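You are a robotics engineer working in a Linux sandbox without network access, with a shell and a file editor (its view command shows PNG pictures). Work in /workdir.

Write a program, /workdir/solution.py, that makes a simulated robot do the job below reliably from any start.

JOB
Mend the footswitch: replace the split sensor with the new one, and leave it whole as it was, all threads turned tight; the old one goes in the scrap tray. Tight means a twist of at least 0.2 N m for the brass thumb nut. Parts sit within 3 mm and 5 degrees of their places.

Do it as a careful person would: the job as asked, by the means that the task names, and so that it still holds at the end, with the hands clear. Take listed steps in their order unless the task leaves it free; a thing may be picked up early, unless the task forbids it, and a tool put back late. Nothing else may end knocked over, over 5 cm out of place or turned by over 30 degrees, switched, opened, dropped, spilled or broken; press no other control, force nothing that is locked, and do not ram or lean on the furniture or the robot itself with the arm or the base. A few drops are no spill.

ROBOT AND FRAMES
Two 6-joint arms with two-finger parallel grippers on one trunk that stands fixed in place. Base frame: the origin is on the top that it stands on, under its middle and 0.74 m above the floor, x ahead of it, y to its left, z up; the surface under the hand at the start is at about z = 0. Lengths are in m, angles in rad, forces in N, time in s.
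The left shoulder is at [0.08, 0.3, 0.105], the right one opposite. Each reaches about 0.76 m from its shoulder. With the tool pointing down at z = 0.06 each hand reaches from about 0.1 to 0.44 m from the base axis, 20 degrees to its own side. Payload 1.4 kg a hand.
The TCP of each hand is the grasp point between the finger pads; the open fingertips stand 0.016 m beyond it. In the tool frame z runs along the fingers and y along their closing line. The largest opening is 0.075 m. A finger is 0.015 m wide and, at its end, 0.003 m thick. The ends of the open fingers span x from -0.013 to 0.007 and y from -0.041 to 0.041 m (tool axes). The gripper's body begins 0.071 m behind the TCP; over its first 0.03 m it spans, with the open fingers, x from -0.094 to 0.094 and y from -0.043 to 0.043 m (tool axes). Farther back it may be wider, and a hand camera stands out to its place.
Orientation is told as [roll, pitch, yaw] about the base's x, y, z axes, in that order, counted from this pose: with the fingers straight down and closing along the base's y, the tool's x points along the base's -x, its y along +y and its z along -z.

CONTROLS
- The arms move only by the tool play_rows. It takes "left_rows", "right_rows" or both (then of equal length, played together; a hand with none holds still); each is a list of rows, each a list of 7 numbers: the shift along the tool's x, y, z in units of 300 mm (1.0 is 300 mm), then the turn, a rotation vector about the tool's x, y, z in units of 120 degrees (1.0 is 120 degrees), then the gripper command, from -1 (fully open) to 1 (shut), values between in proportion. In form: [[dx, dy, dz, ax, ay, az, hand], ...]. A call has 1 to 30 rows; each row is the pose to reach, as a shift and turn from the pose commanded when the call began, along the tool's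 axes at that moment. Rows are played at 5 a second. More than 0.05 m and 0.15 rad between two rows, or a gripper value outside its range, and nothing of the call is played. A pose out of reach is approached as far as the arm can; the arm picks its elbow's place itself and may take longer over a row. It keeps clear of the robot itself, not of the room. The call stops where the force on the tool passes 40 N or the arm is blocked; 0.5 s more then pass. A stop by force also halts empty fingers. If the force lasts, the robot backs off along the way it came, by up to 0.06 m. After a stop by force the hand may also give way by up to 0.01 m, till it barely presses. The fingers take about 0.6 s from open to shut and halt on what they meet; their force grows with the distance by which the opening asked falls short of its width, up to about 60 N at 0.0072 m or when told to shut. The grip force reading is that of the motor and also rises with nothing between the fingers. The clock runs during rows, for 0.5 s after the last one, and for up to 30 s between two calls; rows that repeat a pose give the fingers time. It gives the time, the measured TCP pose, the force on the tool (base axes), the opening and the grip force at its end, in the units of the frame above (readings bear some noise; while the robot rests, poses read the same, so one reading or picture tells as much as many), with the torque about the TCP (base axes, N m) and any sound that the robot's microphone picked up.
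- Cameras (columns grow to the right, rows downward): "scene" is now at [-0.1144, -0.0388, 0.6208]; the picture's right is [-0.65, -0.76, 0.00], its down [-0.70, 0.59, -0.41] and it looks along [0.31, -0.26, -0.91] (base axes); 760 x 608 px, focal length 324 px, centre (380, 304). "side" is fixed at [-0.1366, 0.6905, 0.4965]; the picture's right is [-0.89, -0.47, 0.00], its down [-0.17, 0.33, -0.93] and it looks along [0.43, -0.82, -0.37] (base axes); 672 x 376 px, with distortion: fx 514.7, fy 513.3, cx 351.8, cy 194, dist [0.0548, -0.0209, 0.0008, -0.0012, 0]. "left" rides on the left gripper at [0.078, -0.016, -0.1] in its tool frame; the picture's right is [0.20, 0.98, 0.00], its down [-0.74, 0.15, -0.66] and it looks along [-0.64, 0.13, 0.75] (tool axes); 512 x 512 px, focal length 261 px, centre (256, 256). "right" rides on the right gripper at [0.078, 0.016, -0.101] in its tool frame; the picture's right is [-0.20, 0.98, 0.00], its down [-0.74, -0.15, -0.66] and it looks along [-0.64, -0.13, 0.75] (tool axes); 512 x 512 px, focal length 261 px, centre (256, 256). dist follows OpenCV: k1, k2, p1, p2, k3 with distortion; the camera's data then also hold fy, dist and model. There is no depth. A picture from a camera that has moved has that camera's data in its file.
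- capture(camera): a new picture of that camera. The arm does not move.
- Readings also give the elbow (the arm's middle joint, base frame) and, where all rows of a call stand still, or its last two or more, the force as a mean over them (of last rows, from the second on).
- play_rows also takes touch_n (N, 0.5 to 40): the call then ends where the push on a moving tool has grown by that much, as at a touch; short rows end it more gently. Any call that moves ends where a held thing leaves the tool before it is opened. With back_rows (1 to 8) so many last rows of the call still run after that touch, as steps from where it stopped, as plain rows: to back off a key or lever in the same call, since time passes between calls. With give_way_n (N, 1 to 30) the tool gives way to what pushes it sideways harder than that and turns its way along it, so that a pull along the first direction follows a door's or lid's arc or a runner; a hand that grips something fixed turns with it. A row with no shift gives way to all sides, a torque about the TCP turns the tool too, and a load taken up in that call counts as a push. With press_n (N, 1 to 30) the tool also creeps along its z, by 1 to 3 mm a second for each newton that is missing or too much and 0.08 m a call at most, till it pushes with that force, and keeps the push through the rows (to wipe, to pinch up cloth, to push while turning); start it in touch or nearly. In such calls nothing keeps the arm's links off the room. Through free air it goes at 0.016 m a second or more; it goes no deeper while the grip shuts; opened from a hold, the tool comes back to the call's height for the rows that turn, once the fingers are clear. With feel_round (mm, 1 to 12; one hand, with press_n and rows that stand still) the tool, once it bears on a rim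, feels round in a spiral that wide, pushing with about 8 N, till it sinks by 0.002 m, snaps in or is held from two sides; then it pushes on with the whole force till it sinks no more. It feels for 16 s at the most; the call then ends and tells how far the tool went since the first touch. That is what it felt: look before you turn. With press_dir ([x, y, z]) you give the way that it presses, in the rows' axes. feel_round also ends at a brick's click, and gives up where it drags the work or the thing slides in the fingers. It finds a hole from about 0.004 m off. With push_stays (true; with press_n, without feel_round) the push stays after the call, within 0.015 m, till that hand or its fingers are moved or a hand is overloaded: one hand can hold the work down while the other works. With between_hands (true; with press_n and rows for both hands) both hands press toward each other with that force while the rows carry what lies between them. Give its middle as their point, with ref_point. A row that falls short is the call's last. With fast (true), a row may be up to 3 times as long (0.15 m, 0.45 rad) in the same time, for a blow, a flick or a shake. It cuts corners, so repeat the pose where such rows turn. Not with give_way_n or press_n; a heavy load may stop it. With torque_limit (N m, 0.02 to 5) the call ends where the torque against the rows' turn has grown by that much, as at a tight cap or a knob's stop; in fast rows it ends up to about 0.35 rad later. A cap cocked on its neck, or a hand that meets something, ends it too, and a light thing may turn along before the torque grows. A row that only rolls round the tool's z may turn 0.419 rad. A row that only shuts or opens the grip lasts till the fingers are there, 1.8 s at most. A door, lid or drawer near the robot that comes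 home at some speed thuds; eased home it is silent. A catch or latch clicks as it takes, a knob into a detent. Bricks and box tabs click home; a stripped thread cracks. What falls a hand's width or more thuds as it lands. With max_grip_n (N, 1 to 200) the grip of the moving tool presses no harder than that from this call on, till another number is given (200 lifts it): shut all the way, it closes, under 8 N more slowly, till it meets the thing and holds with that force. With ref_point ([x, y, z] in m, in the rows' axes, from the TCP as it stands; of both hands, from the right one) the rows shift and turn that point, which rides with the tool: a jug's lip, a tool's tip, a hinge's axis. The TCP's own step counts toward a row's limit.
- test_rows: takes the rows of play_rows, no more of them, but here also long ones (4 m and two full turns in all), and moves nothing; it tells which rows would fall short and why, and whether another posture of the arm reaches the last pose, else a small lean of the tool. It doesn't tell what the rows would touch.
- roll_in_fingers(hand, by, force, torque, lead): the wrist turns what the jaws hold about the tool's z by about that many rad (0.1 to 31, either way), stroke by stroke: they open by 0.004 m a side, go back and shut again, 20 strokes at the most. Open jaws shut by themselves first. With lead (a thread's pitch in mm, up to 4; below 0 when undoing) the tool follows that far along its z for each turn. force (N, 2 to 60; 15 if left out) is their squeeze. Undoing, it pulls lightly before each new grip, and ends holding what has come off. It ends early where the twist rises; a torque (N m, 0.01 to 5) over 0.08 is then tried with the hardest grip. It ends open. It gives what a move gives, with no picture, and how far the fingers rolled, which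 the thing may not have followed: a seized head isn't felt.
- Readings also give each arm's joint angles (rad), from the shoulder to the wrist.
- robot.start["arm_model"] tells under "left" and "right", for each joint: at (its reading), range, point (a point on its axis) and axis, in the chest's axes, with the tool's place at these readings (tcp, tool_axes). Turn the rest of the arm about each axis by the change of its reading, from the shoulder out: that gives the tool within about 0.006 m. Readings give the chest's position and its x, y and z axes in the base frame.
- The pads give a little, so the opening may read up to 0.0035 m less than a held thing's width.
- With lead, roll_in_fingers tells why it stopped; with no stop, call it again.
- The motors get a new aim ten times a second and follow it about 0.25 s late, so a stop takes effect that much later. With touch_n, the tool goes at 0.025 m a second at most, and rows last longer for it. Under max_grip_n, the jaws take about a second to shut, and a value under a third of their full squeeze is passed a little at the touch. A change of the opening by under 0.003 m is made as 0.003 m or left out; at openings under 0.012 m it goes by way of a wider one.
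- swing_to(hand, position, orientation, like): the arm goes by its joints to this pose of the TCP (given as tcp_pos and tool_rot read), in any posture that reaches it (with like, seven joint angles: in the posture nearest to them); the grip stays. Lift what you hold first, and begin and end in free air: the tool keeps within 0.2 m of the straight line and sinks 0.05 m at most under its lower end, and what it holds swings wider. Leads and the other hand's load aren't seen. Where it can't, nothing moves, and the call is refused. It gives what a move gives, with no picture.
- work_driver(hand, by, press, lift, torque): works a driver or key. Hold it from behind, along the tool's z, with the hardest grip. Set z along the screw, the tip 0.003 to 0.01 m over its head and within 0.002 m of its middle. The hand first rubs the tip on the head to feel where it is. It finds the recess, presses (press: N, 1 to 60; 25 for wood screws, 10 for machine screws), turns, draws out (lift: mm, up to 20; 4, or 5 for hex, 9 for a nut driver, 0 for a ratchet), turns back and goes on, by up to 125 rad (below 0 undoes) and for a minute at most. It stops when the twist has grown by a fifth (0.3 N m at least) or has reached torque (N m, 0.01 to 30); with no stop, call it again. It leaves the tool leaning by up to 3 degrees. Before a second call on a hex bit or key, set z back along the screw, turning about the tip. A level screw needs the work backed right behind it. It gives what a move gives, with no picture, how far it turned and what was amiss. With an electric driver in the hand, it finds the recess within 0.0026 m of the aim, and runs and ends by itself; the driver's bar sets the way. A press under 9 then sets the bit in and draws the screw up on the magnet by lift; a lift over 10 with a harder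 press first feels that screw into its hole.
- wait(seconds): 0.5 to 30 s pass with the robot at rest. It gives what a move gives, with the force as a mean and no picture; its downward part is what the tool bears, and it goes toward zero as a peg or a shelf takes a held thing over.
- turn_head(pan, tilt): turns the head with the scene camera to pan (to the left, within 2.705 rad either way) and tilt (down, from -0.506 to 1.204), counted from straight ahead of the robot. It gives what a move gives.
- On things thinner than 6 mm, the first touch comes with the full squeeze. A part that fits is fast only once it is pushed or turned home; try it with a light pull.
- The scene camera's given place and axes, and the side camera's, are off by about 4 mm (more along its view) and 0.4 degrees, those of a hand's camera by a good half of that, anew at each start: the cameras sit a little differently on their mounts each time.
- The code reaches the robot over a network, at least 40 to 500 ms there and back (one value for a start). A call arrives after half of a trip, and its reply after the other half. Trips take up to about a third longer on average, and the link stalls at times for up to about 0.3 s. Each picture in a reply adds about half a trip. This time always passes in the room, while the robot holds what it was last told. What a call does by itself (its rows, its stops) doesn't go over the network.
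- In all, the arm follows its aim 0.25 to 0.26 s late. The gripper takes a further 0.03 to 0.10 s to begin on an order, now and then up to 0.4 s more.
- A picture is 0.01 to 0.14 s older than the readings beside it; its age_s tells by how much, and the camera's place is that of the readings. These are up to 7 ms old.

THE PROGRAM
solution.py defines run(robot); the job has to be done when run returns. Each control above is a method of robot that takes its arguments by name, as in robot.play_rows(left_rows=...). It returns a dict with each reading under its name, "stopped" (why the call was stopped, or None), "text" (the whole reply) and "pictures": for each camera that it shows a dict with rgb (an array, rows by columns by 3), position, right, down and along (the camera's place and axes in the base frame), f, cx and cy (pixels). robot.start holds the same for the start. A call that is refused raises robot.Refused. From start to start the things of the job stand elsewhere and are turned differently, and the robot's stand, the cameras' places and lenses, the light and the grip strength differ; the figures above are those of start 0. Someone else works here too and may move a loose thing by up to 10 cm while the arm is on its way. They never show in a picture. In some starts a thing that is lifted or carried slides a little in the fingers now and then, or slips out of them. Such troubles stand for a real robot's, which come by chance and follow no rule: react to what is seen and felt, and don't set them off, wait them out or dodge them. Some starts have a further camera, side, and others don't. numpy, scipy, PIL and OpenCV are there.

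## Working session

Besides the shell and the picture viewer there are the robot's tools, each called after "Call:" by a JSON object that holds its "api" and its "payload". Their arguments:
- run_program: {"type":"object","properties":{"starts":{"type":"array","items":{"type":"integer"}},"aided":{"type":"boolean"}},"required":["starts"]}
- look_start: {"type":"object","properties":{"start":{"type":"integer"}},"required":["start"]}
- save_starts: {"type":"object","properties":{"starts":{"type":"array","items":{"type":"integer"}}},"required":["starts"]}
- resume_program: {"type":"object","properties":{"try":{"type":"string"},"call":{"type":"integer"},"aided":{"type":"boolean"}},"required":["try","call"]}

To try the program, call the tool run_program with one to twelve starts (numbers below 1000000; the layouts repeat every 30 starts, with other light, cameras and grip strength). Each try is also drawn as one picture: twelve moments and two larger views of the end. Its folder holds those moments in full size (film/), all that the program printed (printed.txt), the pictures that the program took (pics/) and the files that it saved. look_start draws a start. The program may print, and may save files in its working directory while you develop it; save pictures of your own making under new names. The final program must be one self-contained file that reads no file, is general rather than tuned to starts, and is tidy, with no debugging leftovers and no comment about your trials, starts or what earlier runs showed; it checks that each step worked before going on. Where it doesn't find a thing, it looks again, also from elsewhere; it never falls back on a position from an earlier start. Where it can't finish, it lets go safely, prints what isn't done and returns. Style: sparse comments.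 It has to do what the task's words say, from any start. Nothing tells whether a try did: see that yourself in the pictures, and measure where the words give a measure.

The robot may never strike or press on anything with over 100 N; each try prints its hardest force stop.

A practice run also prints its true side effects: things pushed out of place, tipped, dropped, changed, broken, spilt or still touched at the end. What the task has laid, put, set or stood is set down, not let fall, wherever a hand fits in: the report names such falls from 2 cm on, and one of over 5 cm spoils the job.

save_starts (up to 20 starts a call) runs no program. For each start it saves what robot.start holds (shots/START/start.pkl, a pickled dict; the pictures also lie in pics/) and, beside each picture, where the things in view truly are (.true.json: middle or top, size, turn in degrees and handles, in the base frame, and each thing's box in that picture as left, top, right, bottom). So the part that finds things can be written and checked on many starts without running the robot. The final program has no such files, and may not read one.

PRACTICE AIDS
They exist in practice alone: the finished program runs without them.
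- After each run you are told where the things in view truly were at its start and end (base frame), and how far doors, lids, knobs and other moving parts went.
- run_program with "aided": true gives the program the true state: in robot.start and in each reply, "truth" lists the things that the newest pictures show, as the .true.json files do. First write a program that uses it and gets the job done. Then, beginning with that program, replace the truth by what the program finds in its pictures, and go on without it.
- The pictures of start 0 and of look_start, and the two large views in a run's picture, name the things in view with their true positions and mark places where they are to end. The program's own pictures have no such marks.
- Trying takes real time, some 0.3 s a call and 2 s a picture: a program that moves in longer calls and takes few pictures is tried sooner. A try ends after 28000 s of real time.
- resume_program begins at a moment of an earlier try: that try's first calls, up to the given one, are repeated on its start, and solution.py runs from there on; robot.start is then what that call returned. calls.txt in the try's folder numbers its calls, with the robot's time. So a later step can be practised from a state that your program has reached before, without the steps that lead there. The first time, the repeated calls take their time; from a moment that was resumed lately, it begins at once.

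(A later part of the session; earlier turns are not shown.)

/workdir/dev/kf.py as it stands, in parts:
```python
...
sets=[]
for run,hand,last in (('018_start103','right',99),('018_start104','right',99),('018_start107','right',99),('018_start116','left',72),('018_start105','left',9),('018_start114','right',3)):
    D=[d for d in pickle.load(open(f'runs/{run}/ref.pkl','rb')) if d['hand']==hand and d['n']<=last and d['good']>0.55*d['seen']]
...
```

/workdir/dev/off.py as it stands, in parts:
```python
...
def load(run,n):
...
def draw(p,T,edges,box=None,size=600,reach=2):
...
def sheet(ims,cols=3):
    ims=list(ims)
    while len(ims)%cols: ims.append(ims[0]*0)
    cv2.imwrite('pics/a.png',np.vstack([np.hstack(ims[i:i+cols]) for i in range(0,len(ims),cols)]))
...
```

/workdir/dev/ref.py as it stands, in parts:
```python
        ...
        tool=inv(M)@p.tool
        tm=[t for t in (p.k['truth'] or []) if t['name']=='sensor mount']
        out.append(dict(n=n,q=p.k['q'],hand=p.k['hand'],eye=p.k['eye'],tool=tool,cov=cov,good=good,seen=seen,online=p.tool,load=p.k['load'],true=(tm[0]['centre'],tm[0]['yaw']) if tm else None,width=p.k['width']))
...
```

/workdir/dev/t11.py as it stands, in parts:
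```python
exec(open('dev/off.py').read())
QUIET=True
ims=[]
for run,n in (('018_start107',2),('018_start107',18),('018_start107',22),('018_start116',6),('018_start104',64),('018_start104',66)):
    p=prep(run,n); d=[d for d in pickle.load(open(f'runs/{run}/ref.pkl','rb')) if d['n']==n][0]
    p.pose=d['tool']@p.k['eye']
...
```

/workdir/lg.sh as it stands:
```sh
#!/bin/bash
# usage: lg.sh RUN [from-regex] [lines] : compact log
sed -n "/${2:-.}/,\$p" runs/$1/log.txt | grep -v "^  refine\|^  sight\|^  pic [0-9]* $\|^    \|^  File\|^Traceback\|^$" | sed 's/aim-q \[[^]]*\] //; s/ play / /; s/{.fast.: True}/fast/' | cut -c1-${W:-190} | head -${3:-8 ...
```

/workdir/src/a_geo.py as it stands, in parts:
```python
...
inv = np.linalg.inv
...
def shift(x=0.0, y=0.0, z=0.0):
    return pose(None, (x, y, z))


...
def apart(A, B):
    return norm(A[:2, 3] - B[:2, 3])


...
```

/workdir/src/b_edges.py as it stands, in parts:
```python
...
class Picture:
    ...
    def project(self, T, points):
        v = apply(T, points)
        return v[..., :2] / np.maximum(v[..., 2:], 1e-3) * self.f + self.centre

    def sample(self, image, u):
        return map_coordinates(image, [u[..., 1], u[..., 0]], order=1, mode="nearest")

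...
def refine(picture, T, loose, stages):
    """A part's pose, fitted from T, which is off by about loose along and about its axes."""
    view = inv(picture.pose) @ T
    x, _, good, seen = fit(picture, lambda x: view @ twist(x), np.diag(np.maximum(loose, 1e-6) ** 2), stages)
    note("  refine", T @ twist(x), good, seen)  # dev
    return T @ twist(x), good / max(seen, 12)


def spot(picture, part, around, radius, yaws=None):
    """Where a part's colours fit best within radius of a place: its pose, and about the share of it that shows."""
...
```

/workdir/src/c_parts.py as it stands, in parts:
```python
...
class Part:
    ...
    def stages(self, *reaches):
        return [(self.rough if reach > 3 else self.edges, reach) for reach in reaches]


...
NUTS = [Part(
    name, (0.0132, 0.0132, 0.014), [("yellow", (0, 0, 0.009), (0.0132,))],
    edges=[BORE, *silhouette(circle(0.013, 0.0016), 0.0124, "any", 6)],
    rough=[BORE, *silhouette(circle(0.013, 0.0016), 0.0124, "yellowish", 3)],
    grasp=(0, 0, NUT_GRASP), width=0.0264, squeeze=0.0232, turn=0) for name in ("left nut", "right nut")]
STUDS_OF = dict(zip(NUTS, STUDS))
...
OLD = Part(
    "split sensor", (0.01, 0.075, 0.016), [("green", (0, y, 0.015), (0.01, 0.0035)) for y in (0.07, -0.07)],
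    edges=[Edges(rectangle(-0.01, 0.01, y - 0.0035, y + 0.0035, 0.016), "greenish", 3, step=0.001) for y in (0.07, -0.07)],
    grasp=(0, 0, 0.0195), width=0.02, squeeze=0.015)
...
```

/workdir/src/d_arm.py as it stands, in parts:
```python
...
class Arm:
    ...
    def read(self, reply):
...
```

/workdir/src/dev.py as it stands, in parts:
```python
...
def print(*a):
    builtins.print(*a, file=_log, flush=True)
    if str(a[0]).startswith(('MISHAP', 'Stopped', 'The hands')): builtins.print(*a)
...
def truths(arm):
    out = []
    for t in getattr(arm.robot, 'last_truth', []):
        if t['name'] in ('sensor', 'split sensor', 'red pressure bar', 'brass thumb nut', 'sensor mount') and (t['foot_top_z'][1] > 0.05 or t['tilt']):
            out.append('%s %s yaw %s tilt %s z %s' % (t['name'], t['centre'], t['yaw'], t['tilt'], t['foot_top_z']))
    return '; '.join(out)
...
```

View /workdir/pics/a.png

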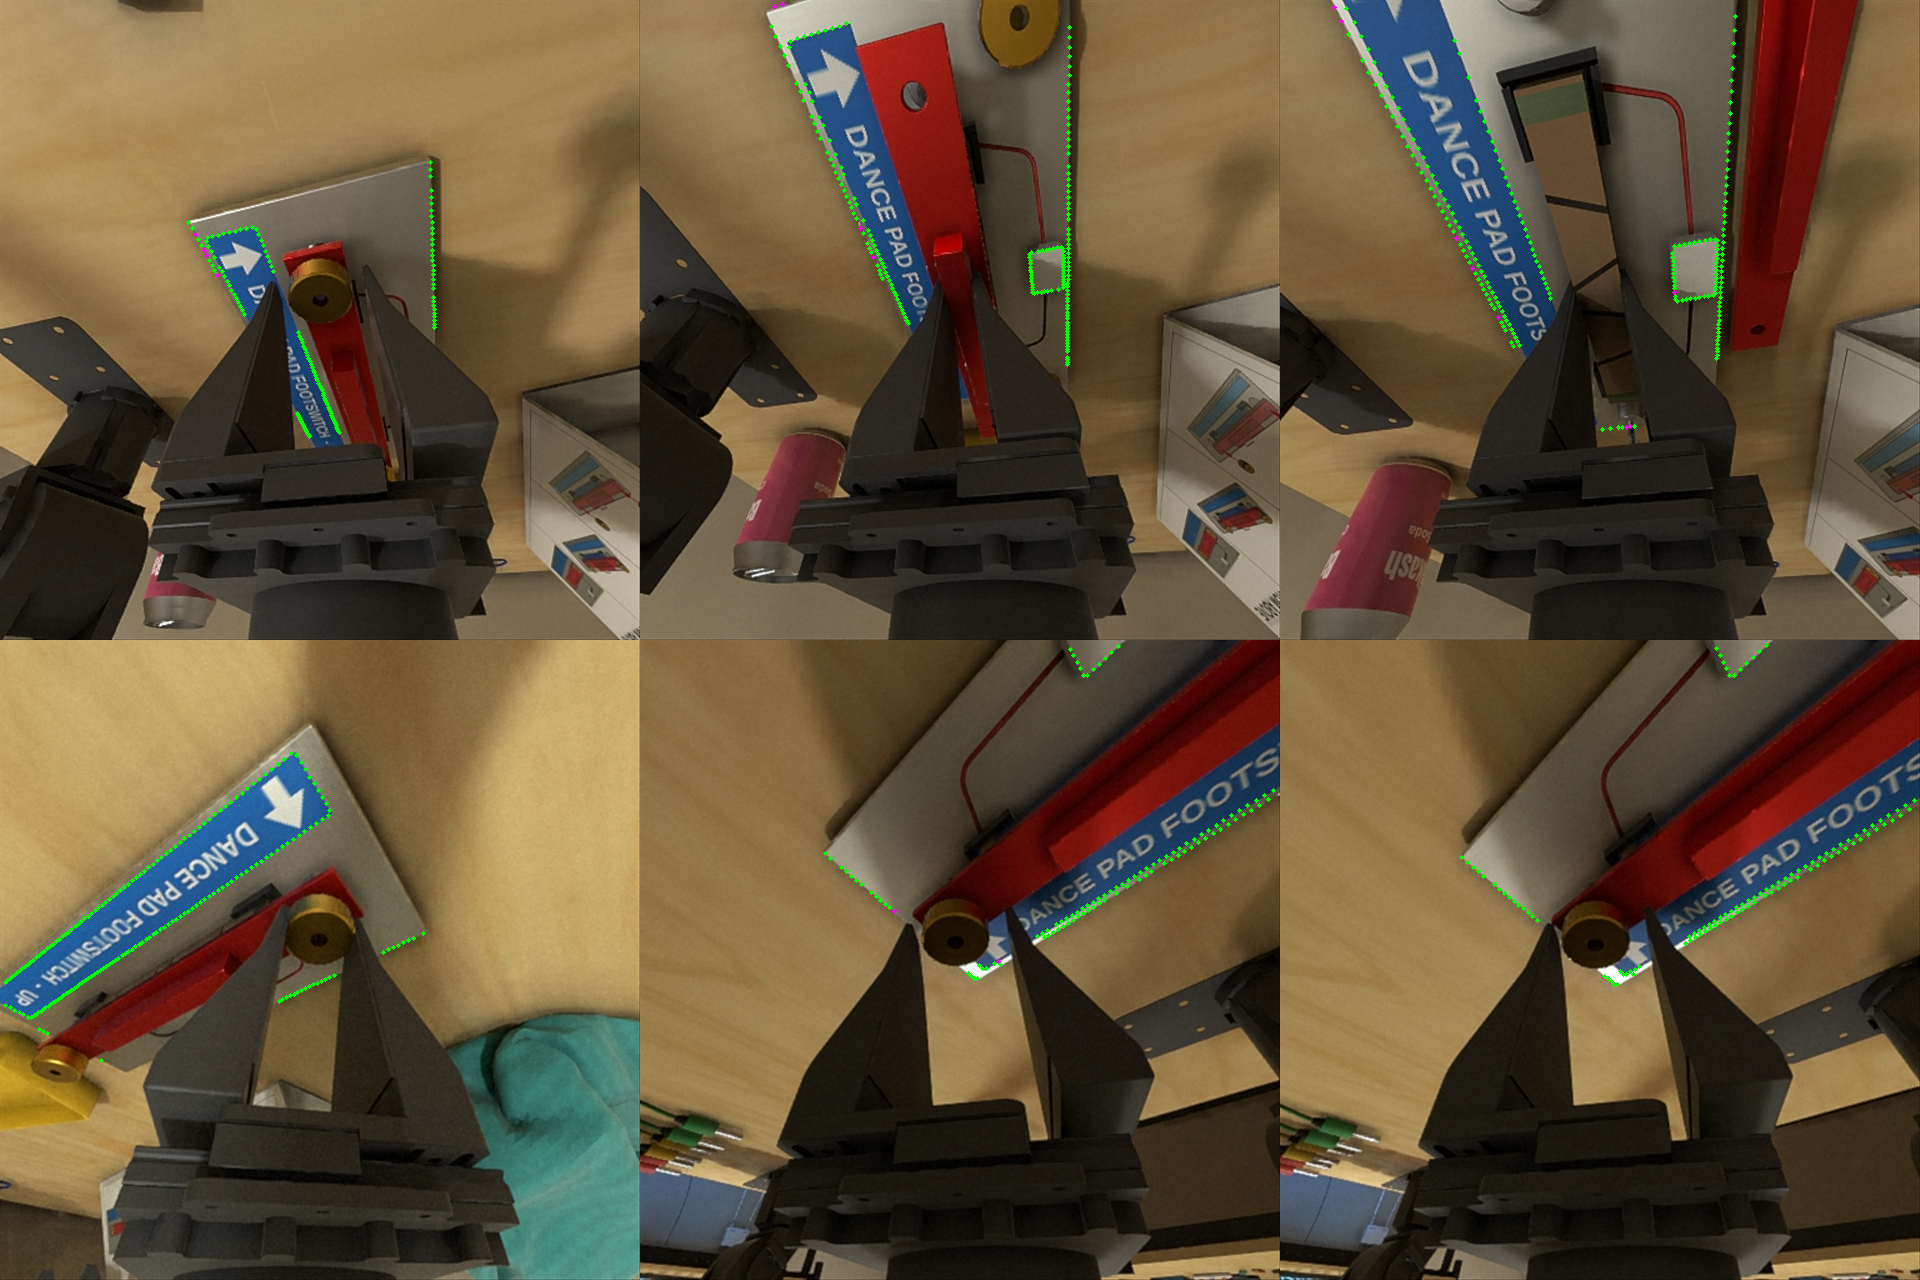

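```bash
cd /workdir && grep -n -B4 "MISHAP" runs/018_start104/log.txt | cut -c1-200; grep -n -B3 -m2 "MISHAP" runs/018_start116/log.txt | cut -c1-200; W=200 ./lg.sh 018_start104 "checkpoint new" 45
```

```text
118-  refine [0.3 -0.8 25.7|0.0 0.3 0.1] 135 207
119-  refine [0.6 -0.9 27.0|0.0 0.0 0.1] 101 204
120-  189s play r 2  [-0.5 25.7 47.9|-0.3 -0.2 -90.1] aim-q [-1.  5.  1. -0.  1.  1.] w36.4 F [0.5, 0.5, 1.1] M 0.0 G 0.1  
121-  190s play r 1  [-0.3 25.8 47.4|-0.2 -0.2 -90.2] aim-q [-2.  4. -1.  3.  2. -1.] w25.0 F [0.9, 0.2, 1.5] M 0.03 G 58.9  
122:MISHAP the fingers missed the bar
--
676-  522s play r 1  [-0.3 -97.6 49.5|0.2 0.2 48.5] aim-q [-4.  2. -7.  5. -2.  6.] w38.0 F [-1.1, 0.6, -0.2] M 0.03 G 0.0  
677-  sight [-1.4 -97.4 50.0|0.3 0.4 48.8] was [-0.3 -97.6 49.5|0.2 0.2 48.5] (193, 231)
678-  pic 92 
679-  refine [0.0 -97.0 33.2|0.0 0.0 -0.0] 31 54
680:MISHAP the right nut is tight before it is down
11-  16s play l 17  [-0.3 96.7 79.9|0.2 0.0 -174.5] aim-q [ -8.  -5.   5.   7.  -4. -13.] w38.0 F [0.2, -1.8, 0.1] M 0.03 G 0.0  
12-  sight [-10.5 90.5 80.8|0.5 0.8 -175.1] was [-0.3 96.7 79.9|0.2 0.0 -174.5] (144, 247)
13-  pic 1 
14:MISHAP a pose is out of the left arm's reach
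--
519-  sight [0.2 96.9 49.9|0.5 0.1 -165.2] was [0.1 97.0 51.0|0.4 -0.2 -165.2] (84, 151)
520-  pic 72 
521-  refine [0.1 96.8 32.5|0.0 0.0 -0.0] 20 56
522:MISHAP the left nut is not seen on its stud
=== checkpoint new call 128 sim 265.0 real 486
  266s r 1  [-0.7 0.9 78.7|-0.1 3.4 -90.0] w32.5 F [-0.8, 0.7, -0.5] M -0.02 G 0.0  
  268s r 4  [75.8 69.8 84.0|-0.0 -0.1 -89.6] w35.6 F [-2.2, 0.2, -0.7] M 0.09 G 0.2  
  spot bar [75.2 41.4 0.0|0.0 0.0 0.0] 0.96
  270s r 3  [75.5 68.5 41.0|0.1 0.1 -89.8] w35.6 F [1.0, 0.1, 0.8] M 0.02 G 0.0  
  spot bar [75.5 42.3 -0.0|0.0 0.0 0.0] 0.95
  271s r 2  [73.2 68.7 26.1|-0.3 -0.1 -89.5] w35.6 F [0.4, -1.6, 5.8] M 0.05 G 0.7  
  272s r 1  [69.9 69.1 25.3|-1.0 -0.1 -89.5] w11.4 F [-0.6, -0.6, 4.7] M 0.1 G 36.8  
  held [-0.3 0.1 4.2|-0.3 0.0 -0.6] 0.57 [69.8 40.4 -1.9|0.2 1.0 1.1]
  275s r 10  [68.2 68.4 73.1|-1.5 -0.0 -89.3] w11.4 F [-0.2, -0.5, -2.1] M -0.01 G 37.2  
  pic 43 red pressure bar [0.326, -0.249, 0.057] yaw -88.0 tilt 0 z [0.047, 0.066]
  held [-0.5 0.0 4.3|-0.3 0.0 -0.7] 0.82 [69.6 40.2 46.2|0.3 1.2 1.3]
  277s r 3  [-1.3 26.8 73.1|-0.1 -0.4 -90.5] w11.4 F [1.5, 0.4, 0.1] M -0.02 G 36.7  
  pic 44 red pressure bar [0.255, -0.29, 0.056] yaw -89.0 tilt 1 z [0.046, 0.066]
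  held [-0.7 0.0 4.3|-0.3 0.0 -0.7] 0.57 [-0.8 -0.5 46.3|-0.1 0.0 0.5]
  278s r 1  [-1.6 28.1 72.8|-0.4 -0.3 -90.7] w11.4 F [0.1, -0.3, -1.7] M 0.02 G 37.5  
  pic 45 red pressure bar [0.255, -0.29, 0.055] yaw -90.0 tilt 0 z [0.045, 0.065]
  held [-0.7 0.0 4.3|-0.3 0.0 -0.7] 0.61 [-1.6 0.0 45.9|0.0 0.4 -0.1]
  miss 1.68
  279s r 1  [-1.4 27.7 72.9|-0.4 -0.3 -90.7] w11.4 F [-0.2, 0.2, -0.6] M 0.01 G 36.4  
  pic 46 red pressure bar [0.255, -0.29, 0.055] yaw -90.0 tilt 0 z [0.045, 0.065]
  held [-0.7 0.0 4.3|-0.3 0.0 -0.7] 0.53 [-1.4 -0.0 45.7|0.0 0.4 0.0]
  miss 1.43
  280s r 1  [0.6 27.9 74.6|0.0 -0.4 -90.7] w11.4 F [0.3, 0.5, -0.4] M 0.01 G 36.6  
  pic 47 red pressure bar [0.257, -0.29, 0.057] yaw -90.0 tilt 1 z [0.047, 0.067]
  held [-0.6 0.0 4.3|-0.3 0.0 -0.6] 0.68 [1.0 -0.1 47.6|-0.0 -0.1 -0.0]
  miss 1.05
  281s r 1  [-1.6 27.9 73.4|-0.1 -0.2 -90.7] w11.4 F [0.6, 0.4, -1.0] M 0.01 G 36.8  
  pic 48 red pressure bar [0.255, -0.29, 0.056] yaw -90.0 tilt 1 z [0.046, 0.066]
  held [-0.7 0.0 4.3|-0.3 0.0 -0.6] 0.56 [-1.3 -0.1 46.2|0.1 0.0 -0.0]
  miss 1.31
  282s r 1  [-1.9 28.5 72.6|-0.5 -0.2 -90.6] w11.4 F [-1.8, 0.2, -0.9] M -0.02 G 37.1  
  pic 49 red pressure bar [0.255, -0.29, 0.055] yaw -90.0 tilt 0 z [0.045, 0.065]
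  held [-0.7 0.0 4.3|-0.3 0.0 -0.6] 0.62 [-1.6 -0.1 45.4|0.1 0.4 -0.2]
  miss 1.95
  283s r 1  [-0.5 28.0 74.1|-0.1 -0.2 -90.5] w11.4 F [-0.6, -0.1, -2.1] M 0.01 G 37.3  
  pic 50 red pressure bar [0.256, -0.29, 0.056] yaw -90.0 tilt 1 z [0.046, 0.066]
  held [-0.6 0.0 4.3|-0.3 0.0 -0.6] 0.65 [-0.3 -0.2 46.7|-0.0 0.1 0.1]
  miss 0.61
  285s r 4  [-0.7 28.4 62.5|-0.1 -0.3 -90.6] w11.4 F [-0.4, -0.3, 0.2] M -0.01 G 37.0  
  pic 51 red pressure bar [0.256, -0.29, 0.045] yaw -90.0 tilt 1 z [0.035, 0.055]
  held [-0.6 0.0 4.3|-0.3 0.0 -0.6] 0.64 [-0.6 -0.1 35.5|-0.0 0.0 -0.1]
  286s r 3  [-0.3 28.6 54.3|-0.2 -0.2 -90.4] w11.4 F [0.0, -2.1, 5.3] M 0.02 G 37.3  
  held [-0.6 -0.0 4.3|-0.3 0.0 -0.5] 0.58 [-0.2 0.5 27.2|0.1 0.2 0.1]
  288s r 1  [-1.0 28.1 51.6|-0.1 -0.2 -90.3] w24.4 F [0.0, 0.5, 0.8] M 0.01 G 0.0  
```

```bash
cd /workdir && cat > dev/t12.py <<'E'
exec(open('dev/off.py').read())
QUIET=True
import glob
rows=[]
for run in ('018_start103','018_start104','018_start107','018_start116','018_start114','018_start105'):
    for d in pickle.load(open(f'runs/{run}/ref.pkl','rb')):
        p=load(run,d['n'])
        if p.k['load'] or d['good']<0.55*d['seen']: continue
        for nut,y in STUDS_OF.items():
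            if apart(p.tool,shift(0,y))>0.008: continue
            m=[t for t in p.k['truth'] if t['name']=='sensor mount']; 
            if not m: continue
            t=[t for t in p.k['truth'] if t['name']=='brass thumb nut' and abs(t['centre'][1]-m[0]['centre'][1]-y)<0.003 and abs(t['centre'][0]-m[0]['centre'][0])<0.003]
            if not t: continue
            z0=t[0]['foot_top_z'][0]
            T,share=refine(p,shift(0,y,z0),(0.0004,0.0004,0.003,0,0,0),nut.stages(7,4,2,2))
            rows.append((run,d['n'],y,z0,T,share))
print(len(rows)); e=np.array([r[4][2,3]-r[3] for r in rows])*1000; print('z err',e.mean(),e.std(),'shares',np.percentile([r[5] for r in rows],[0,5,25,50,75]))
pickle.dump(rows,open('dev/nutrows.pkl','wb'))
rows.sort(key=lambda r:r[5]); ims=[]
for run,n,y,z0,T,share in rows[:15:2]+sorted(rows,key=lambda r:-abs(r[4][2,3]-r[3]))[:4]:
    im=draw(load(run,n),T,NUTS[0].edges,size=450,reach=2); cv2.putText(im,'%s %d z %.1f/%.0f s %.2f'%(run[-3:],n,T[2,3]*1000,z0*1000,share),(5,20),0,.6,(255,255,255),2); ims.append(im)
sheet(ims,4)
E
python3 dev/t12.py
```

```text
93
z err 0.03982572990337584 0.6327022205411029 shares [0.32 0.54 0.66 0.71 0.77]
```

View /workdir/pics/a.png

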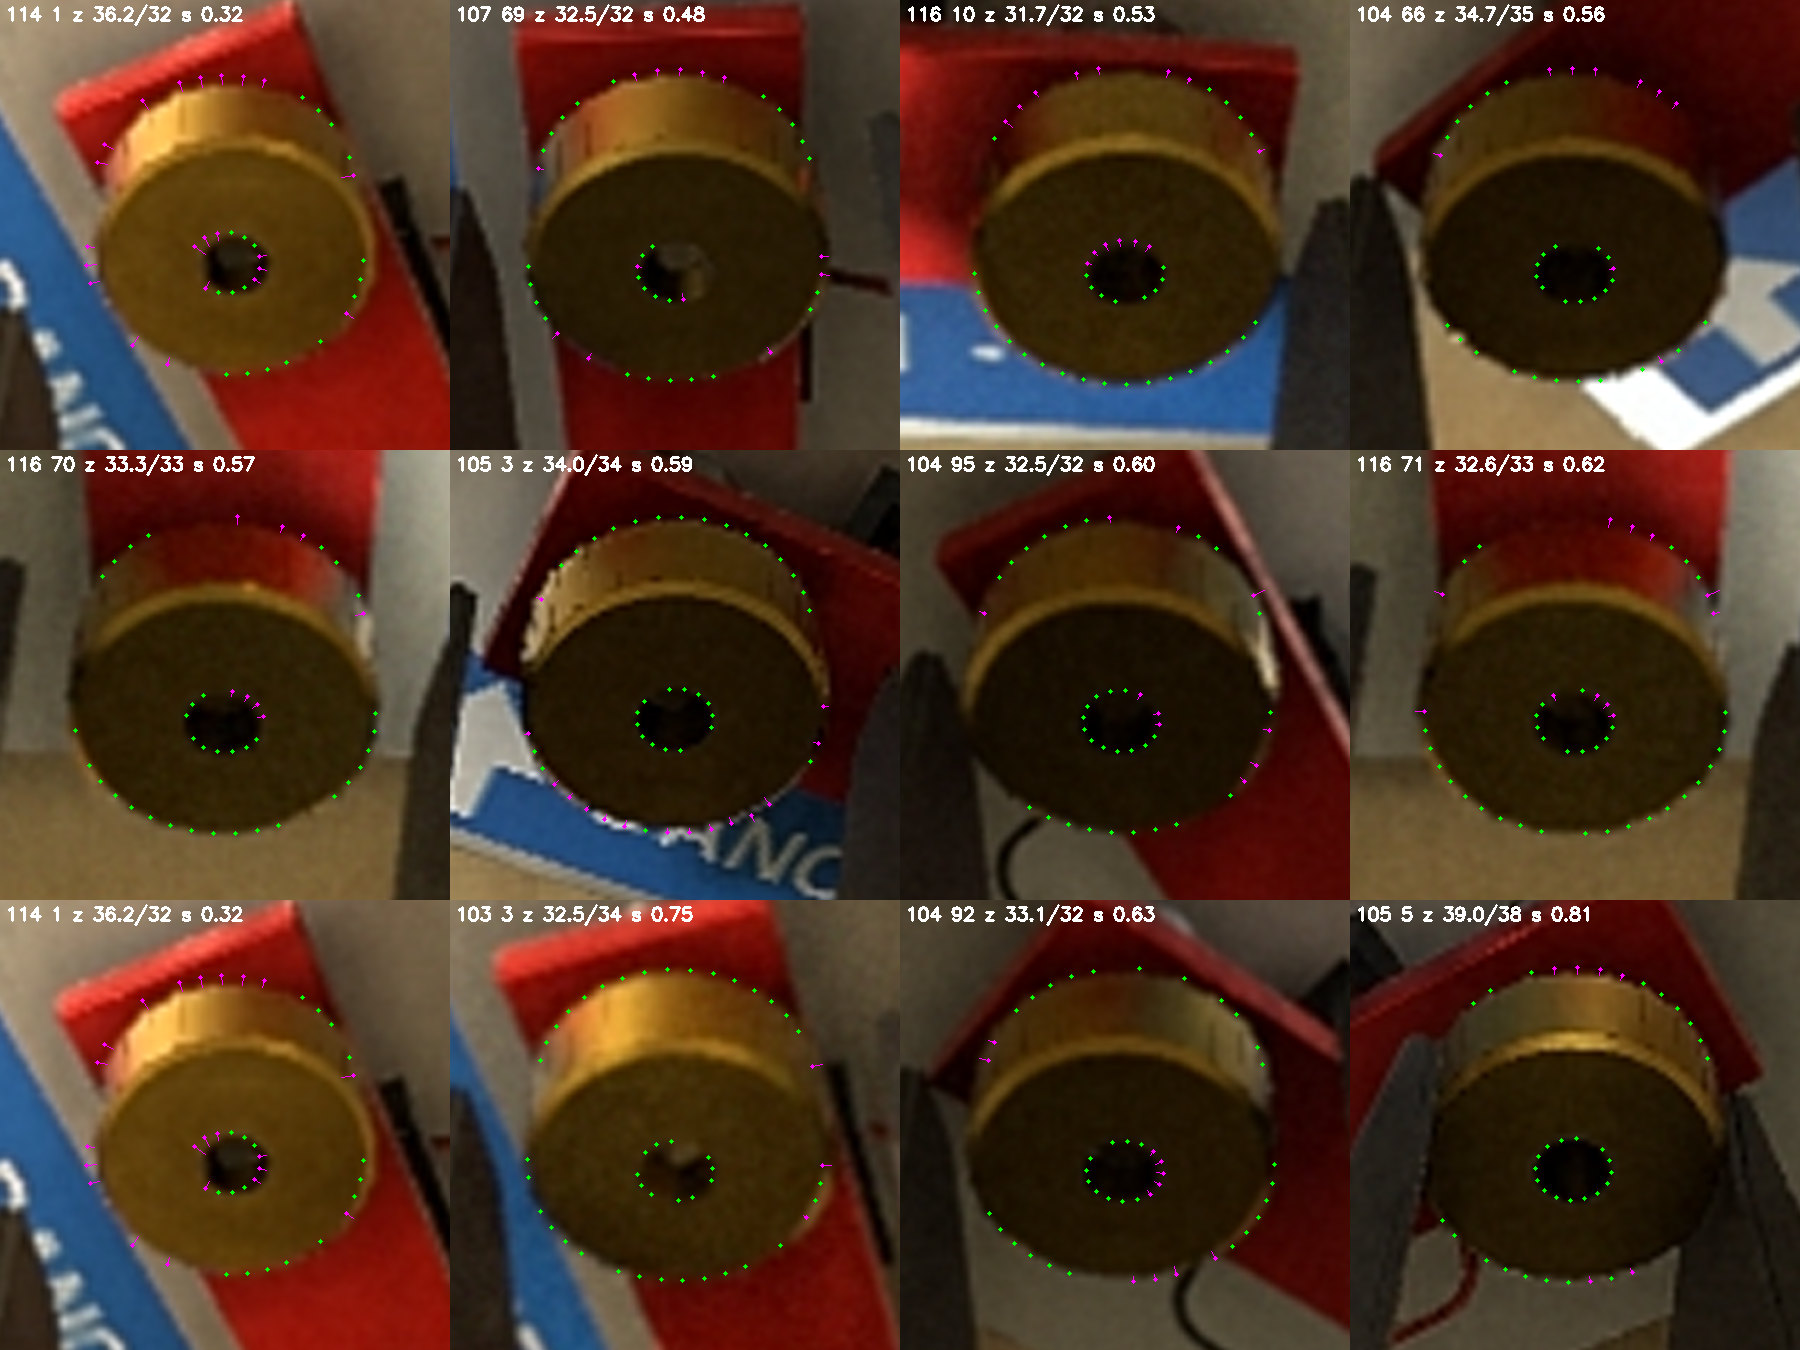

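```bash
cd /workdir && cat > dev/t13.py <<'E'
exec(open('dev/off.py').read())
QUIET=True
import glob
ims=[]
for run in ('018_start103','018_start104','018_start107','018_start116'):
    for f in sorted(glob.glob(f'runs/{run}/k[0-9]*.pkl')):
        n=int(f[-7:-4]); k=pickle.load(open(f,'rb'))
        T=k['at']['split sensor']
        tool=k['pose']@inv(k['eye'])
        if k['load'] or apart(tool,T)>0.01 or (apart(k['at']['bar'],T)<0.02) or tool[2,3]<0.04 or n>31+(run[-3:]=='116')*5: continue
        p=load(run,n); T,share=refine(p,T,(.003,.003,0,0,0,.03),OLD.stages(6,3,2,2))
        V=inv(p.pose)@T; out=[]
        for y in (0.07,-0.07,0.055):
            u=p.project(V,[(x,y+dy,0.016) for x in (-.005,0,.005) for dy in (-.001,.001)])
            r,g,b=(p.sample(i,u).mean()+5 for i in p.planes); out.append('%3d %3d %3d g/r %.2f g/b %.2f q %.2f|'%(r,g,b,g/r,g/b,g/np.sqrt(r*b)))
        print(run[-3:],n,'%.2f %.2f'%(share,spot(p,OLD,T[:3,3],0.025)[1]),*out)
        if len(ims)<8 and n>21: ims.append(draw(p,T,OLD.edges,size=450))
sheet(ims,4)
E
python3 dev/t13.py
```

```text
103 20 0.45 0.50  83  90  55 g/r 1.08 g/b 1.62 q 1.32|  50  49  24 g/r 0.97 g/b 2.03 q 1.41| 126  94  57 g/r 0.75 g/b 1.64 q 1.11|
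103 21 0.55 0.41  86  93  56 g/r 1.08 g/b 1.64 q 1.33|  47  45  21 g/r 0.96 g/b 2.10 q 1.42| 125  93  57 g/r 0.75 g/b 1.62 q 1.10|
103 26 0.43 0.27  59  59  33 g/r 1.01 g/b 1.81 q 1.35|  50  47  23 g/r 0.93 g/b 1.98 q 1.36|  76  55  30 g/r 0.72 g/b 1.80 q 1.14|
103 27 0.48 0.30  59  62  33 g/r 1.04 g/b 1.86 q 1.39|  51  47  23 g/r 0.92 g/b 2.04 q 1.37|  79  57  30 g/r 0.73 g/b 1.89 q 1.17|
103 28 0.67 0.26  56  56  29 g/r 1.00 g/b 1.91 q 1.38|  56  54  28 g/r 0.96 g/b 1.94 q 1.37|  83  59  31 g/r 0.72 g/b 1.88 q 1.16|
104 22 0.59 0.53  70  77  49 g/r 1.10 g/b 1.56 q 1.31|  38  39  20 g/r 1.02 g/b 1.95 q 1.41| 100  76  48 g/r 0.76 g/b 1.58 q 1.10|
104 23 0.56 0.51  78  85  55 g/r 1.10 g/b 1.55 q 1.31|  40  39  19 g/r 0.98 g/b 2.00 q 1.40| 107  82  52 g/r 0.77 g/b 1.56 q 1.09|
104 29 0.39 0.28  52  55  31 g/r 1.06 g/b 1.75 q 1.36|  58  49  28 g/r 0.83 g/b 1.69 q 1.19|  65  47  26 g/r 0.73 g/b 1.82 q 1.15|
107 20 0.58 0.55  70  78  52 g/r 1.11 g/b 1.48 q 1.28|  40  42  22 g/r 1.04 g/b 1.86 q 1.39| 105  80  54 g/r 0.76 g/b 1.48 q 1.06|
107 21 0.55 0.56  78  87  60 g/r 1.11 g/b 1.46 q 1.27|  41  42  22 g/r 1.02 g/b 1.87 q 1.38| 109  84  57 g/r 0.78 g/b 1.47 q 1.07|
107 25 0.45 0.37  56  60  36 g/r 1.07 g/b 1.66 q 1.33|  51  48  26 g/r 0.96 g/b 1.85 q 1.33|  70  51  29 g/r 0.73 g/b 1.76 q 1.14|
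116 27 0.66 0.72  34  39  26 g/r 1.15 g/b 1.50 q 1.31|  36  41  26 g/r 1.15 g/b 1.56 q 1.34|  58  45  30 g/r 0.79 g/b 1.50 q 1.09|
116 28 0.63 0.59  41  47  30 g/r 1.14 g/b 1.55 q 1.33|  31  35  23 g/r 1.12 g/b 1.51 q 1.30|  62  49  32 g/r 0.78 g/b 1.51 q 1.09|
116 32 0.59 0.66  37  42  26 g/r 1.13 g/b 1.61 q 1.35|  33  36  21 g/r 1.09 g/b 1.68 q 1.36|  61  48  31 g/r 0.78 g/b 1.53 q 1.09|
```

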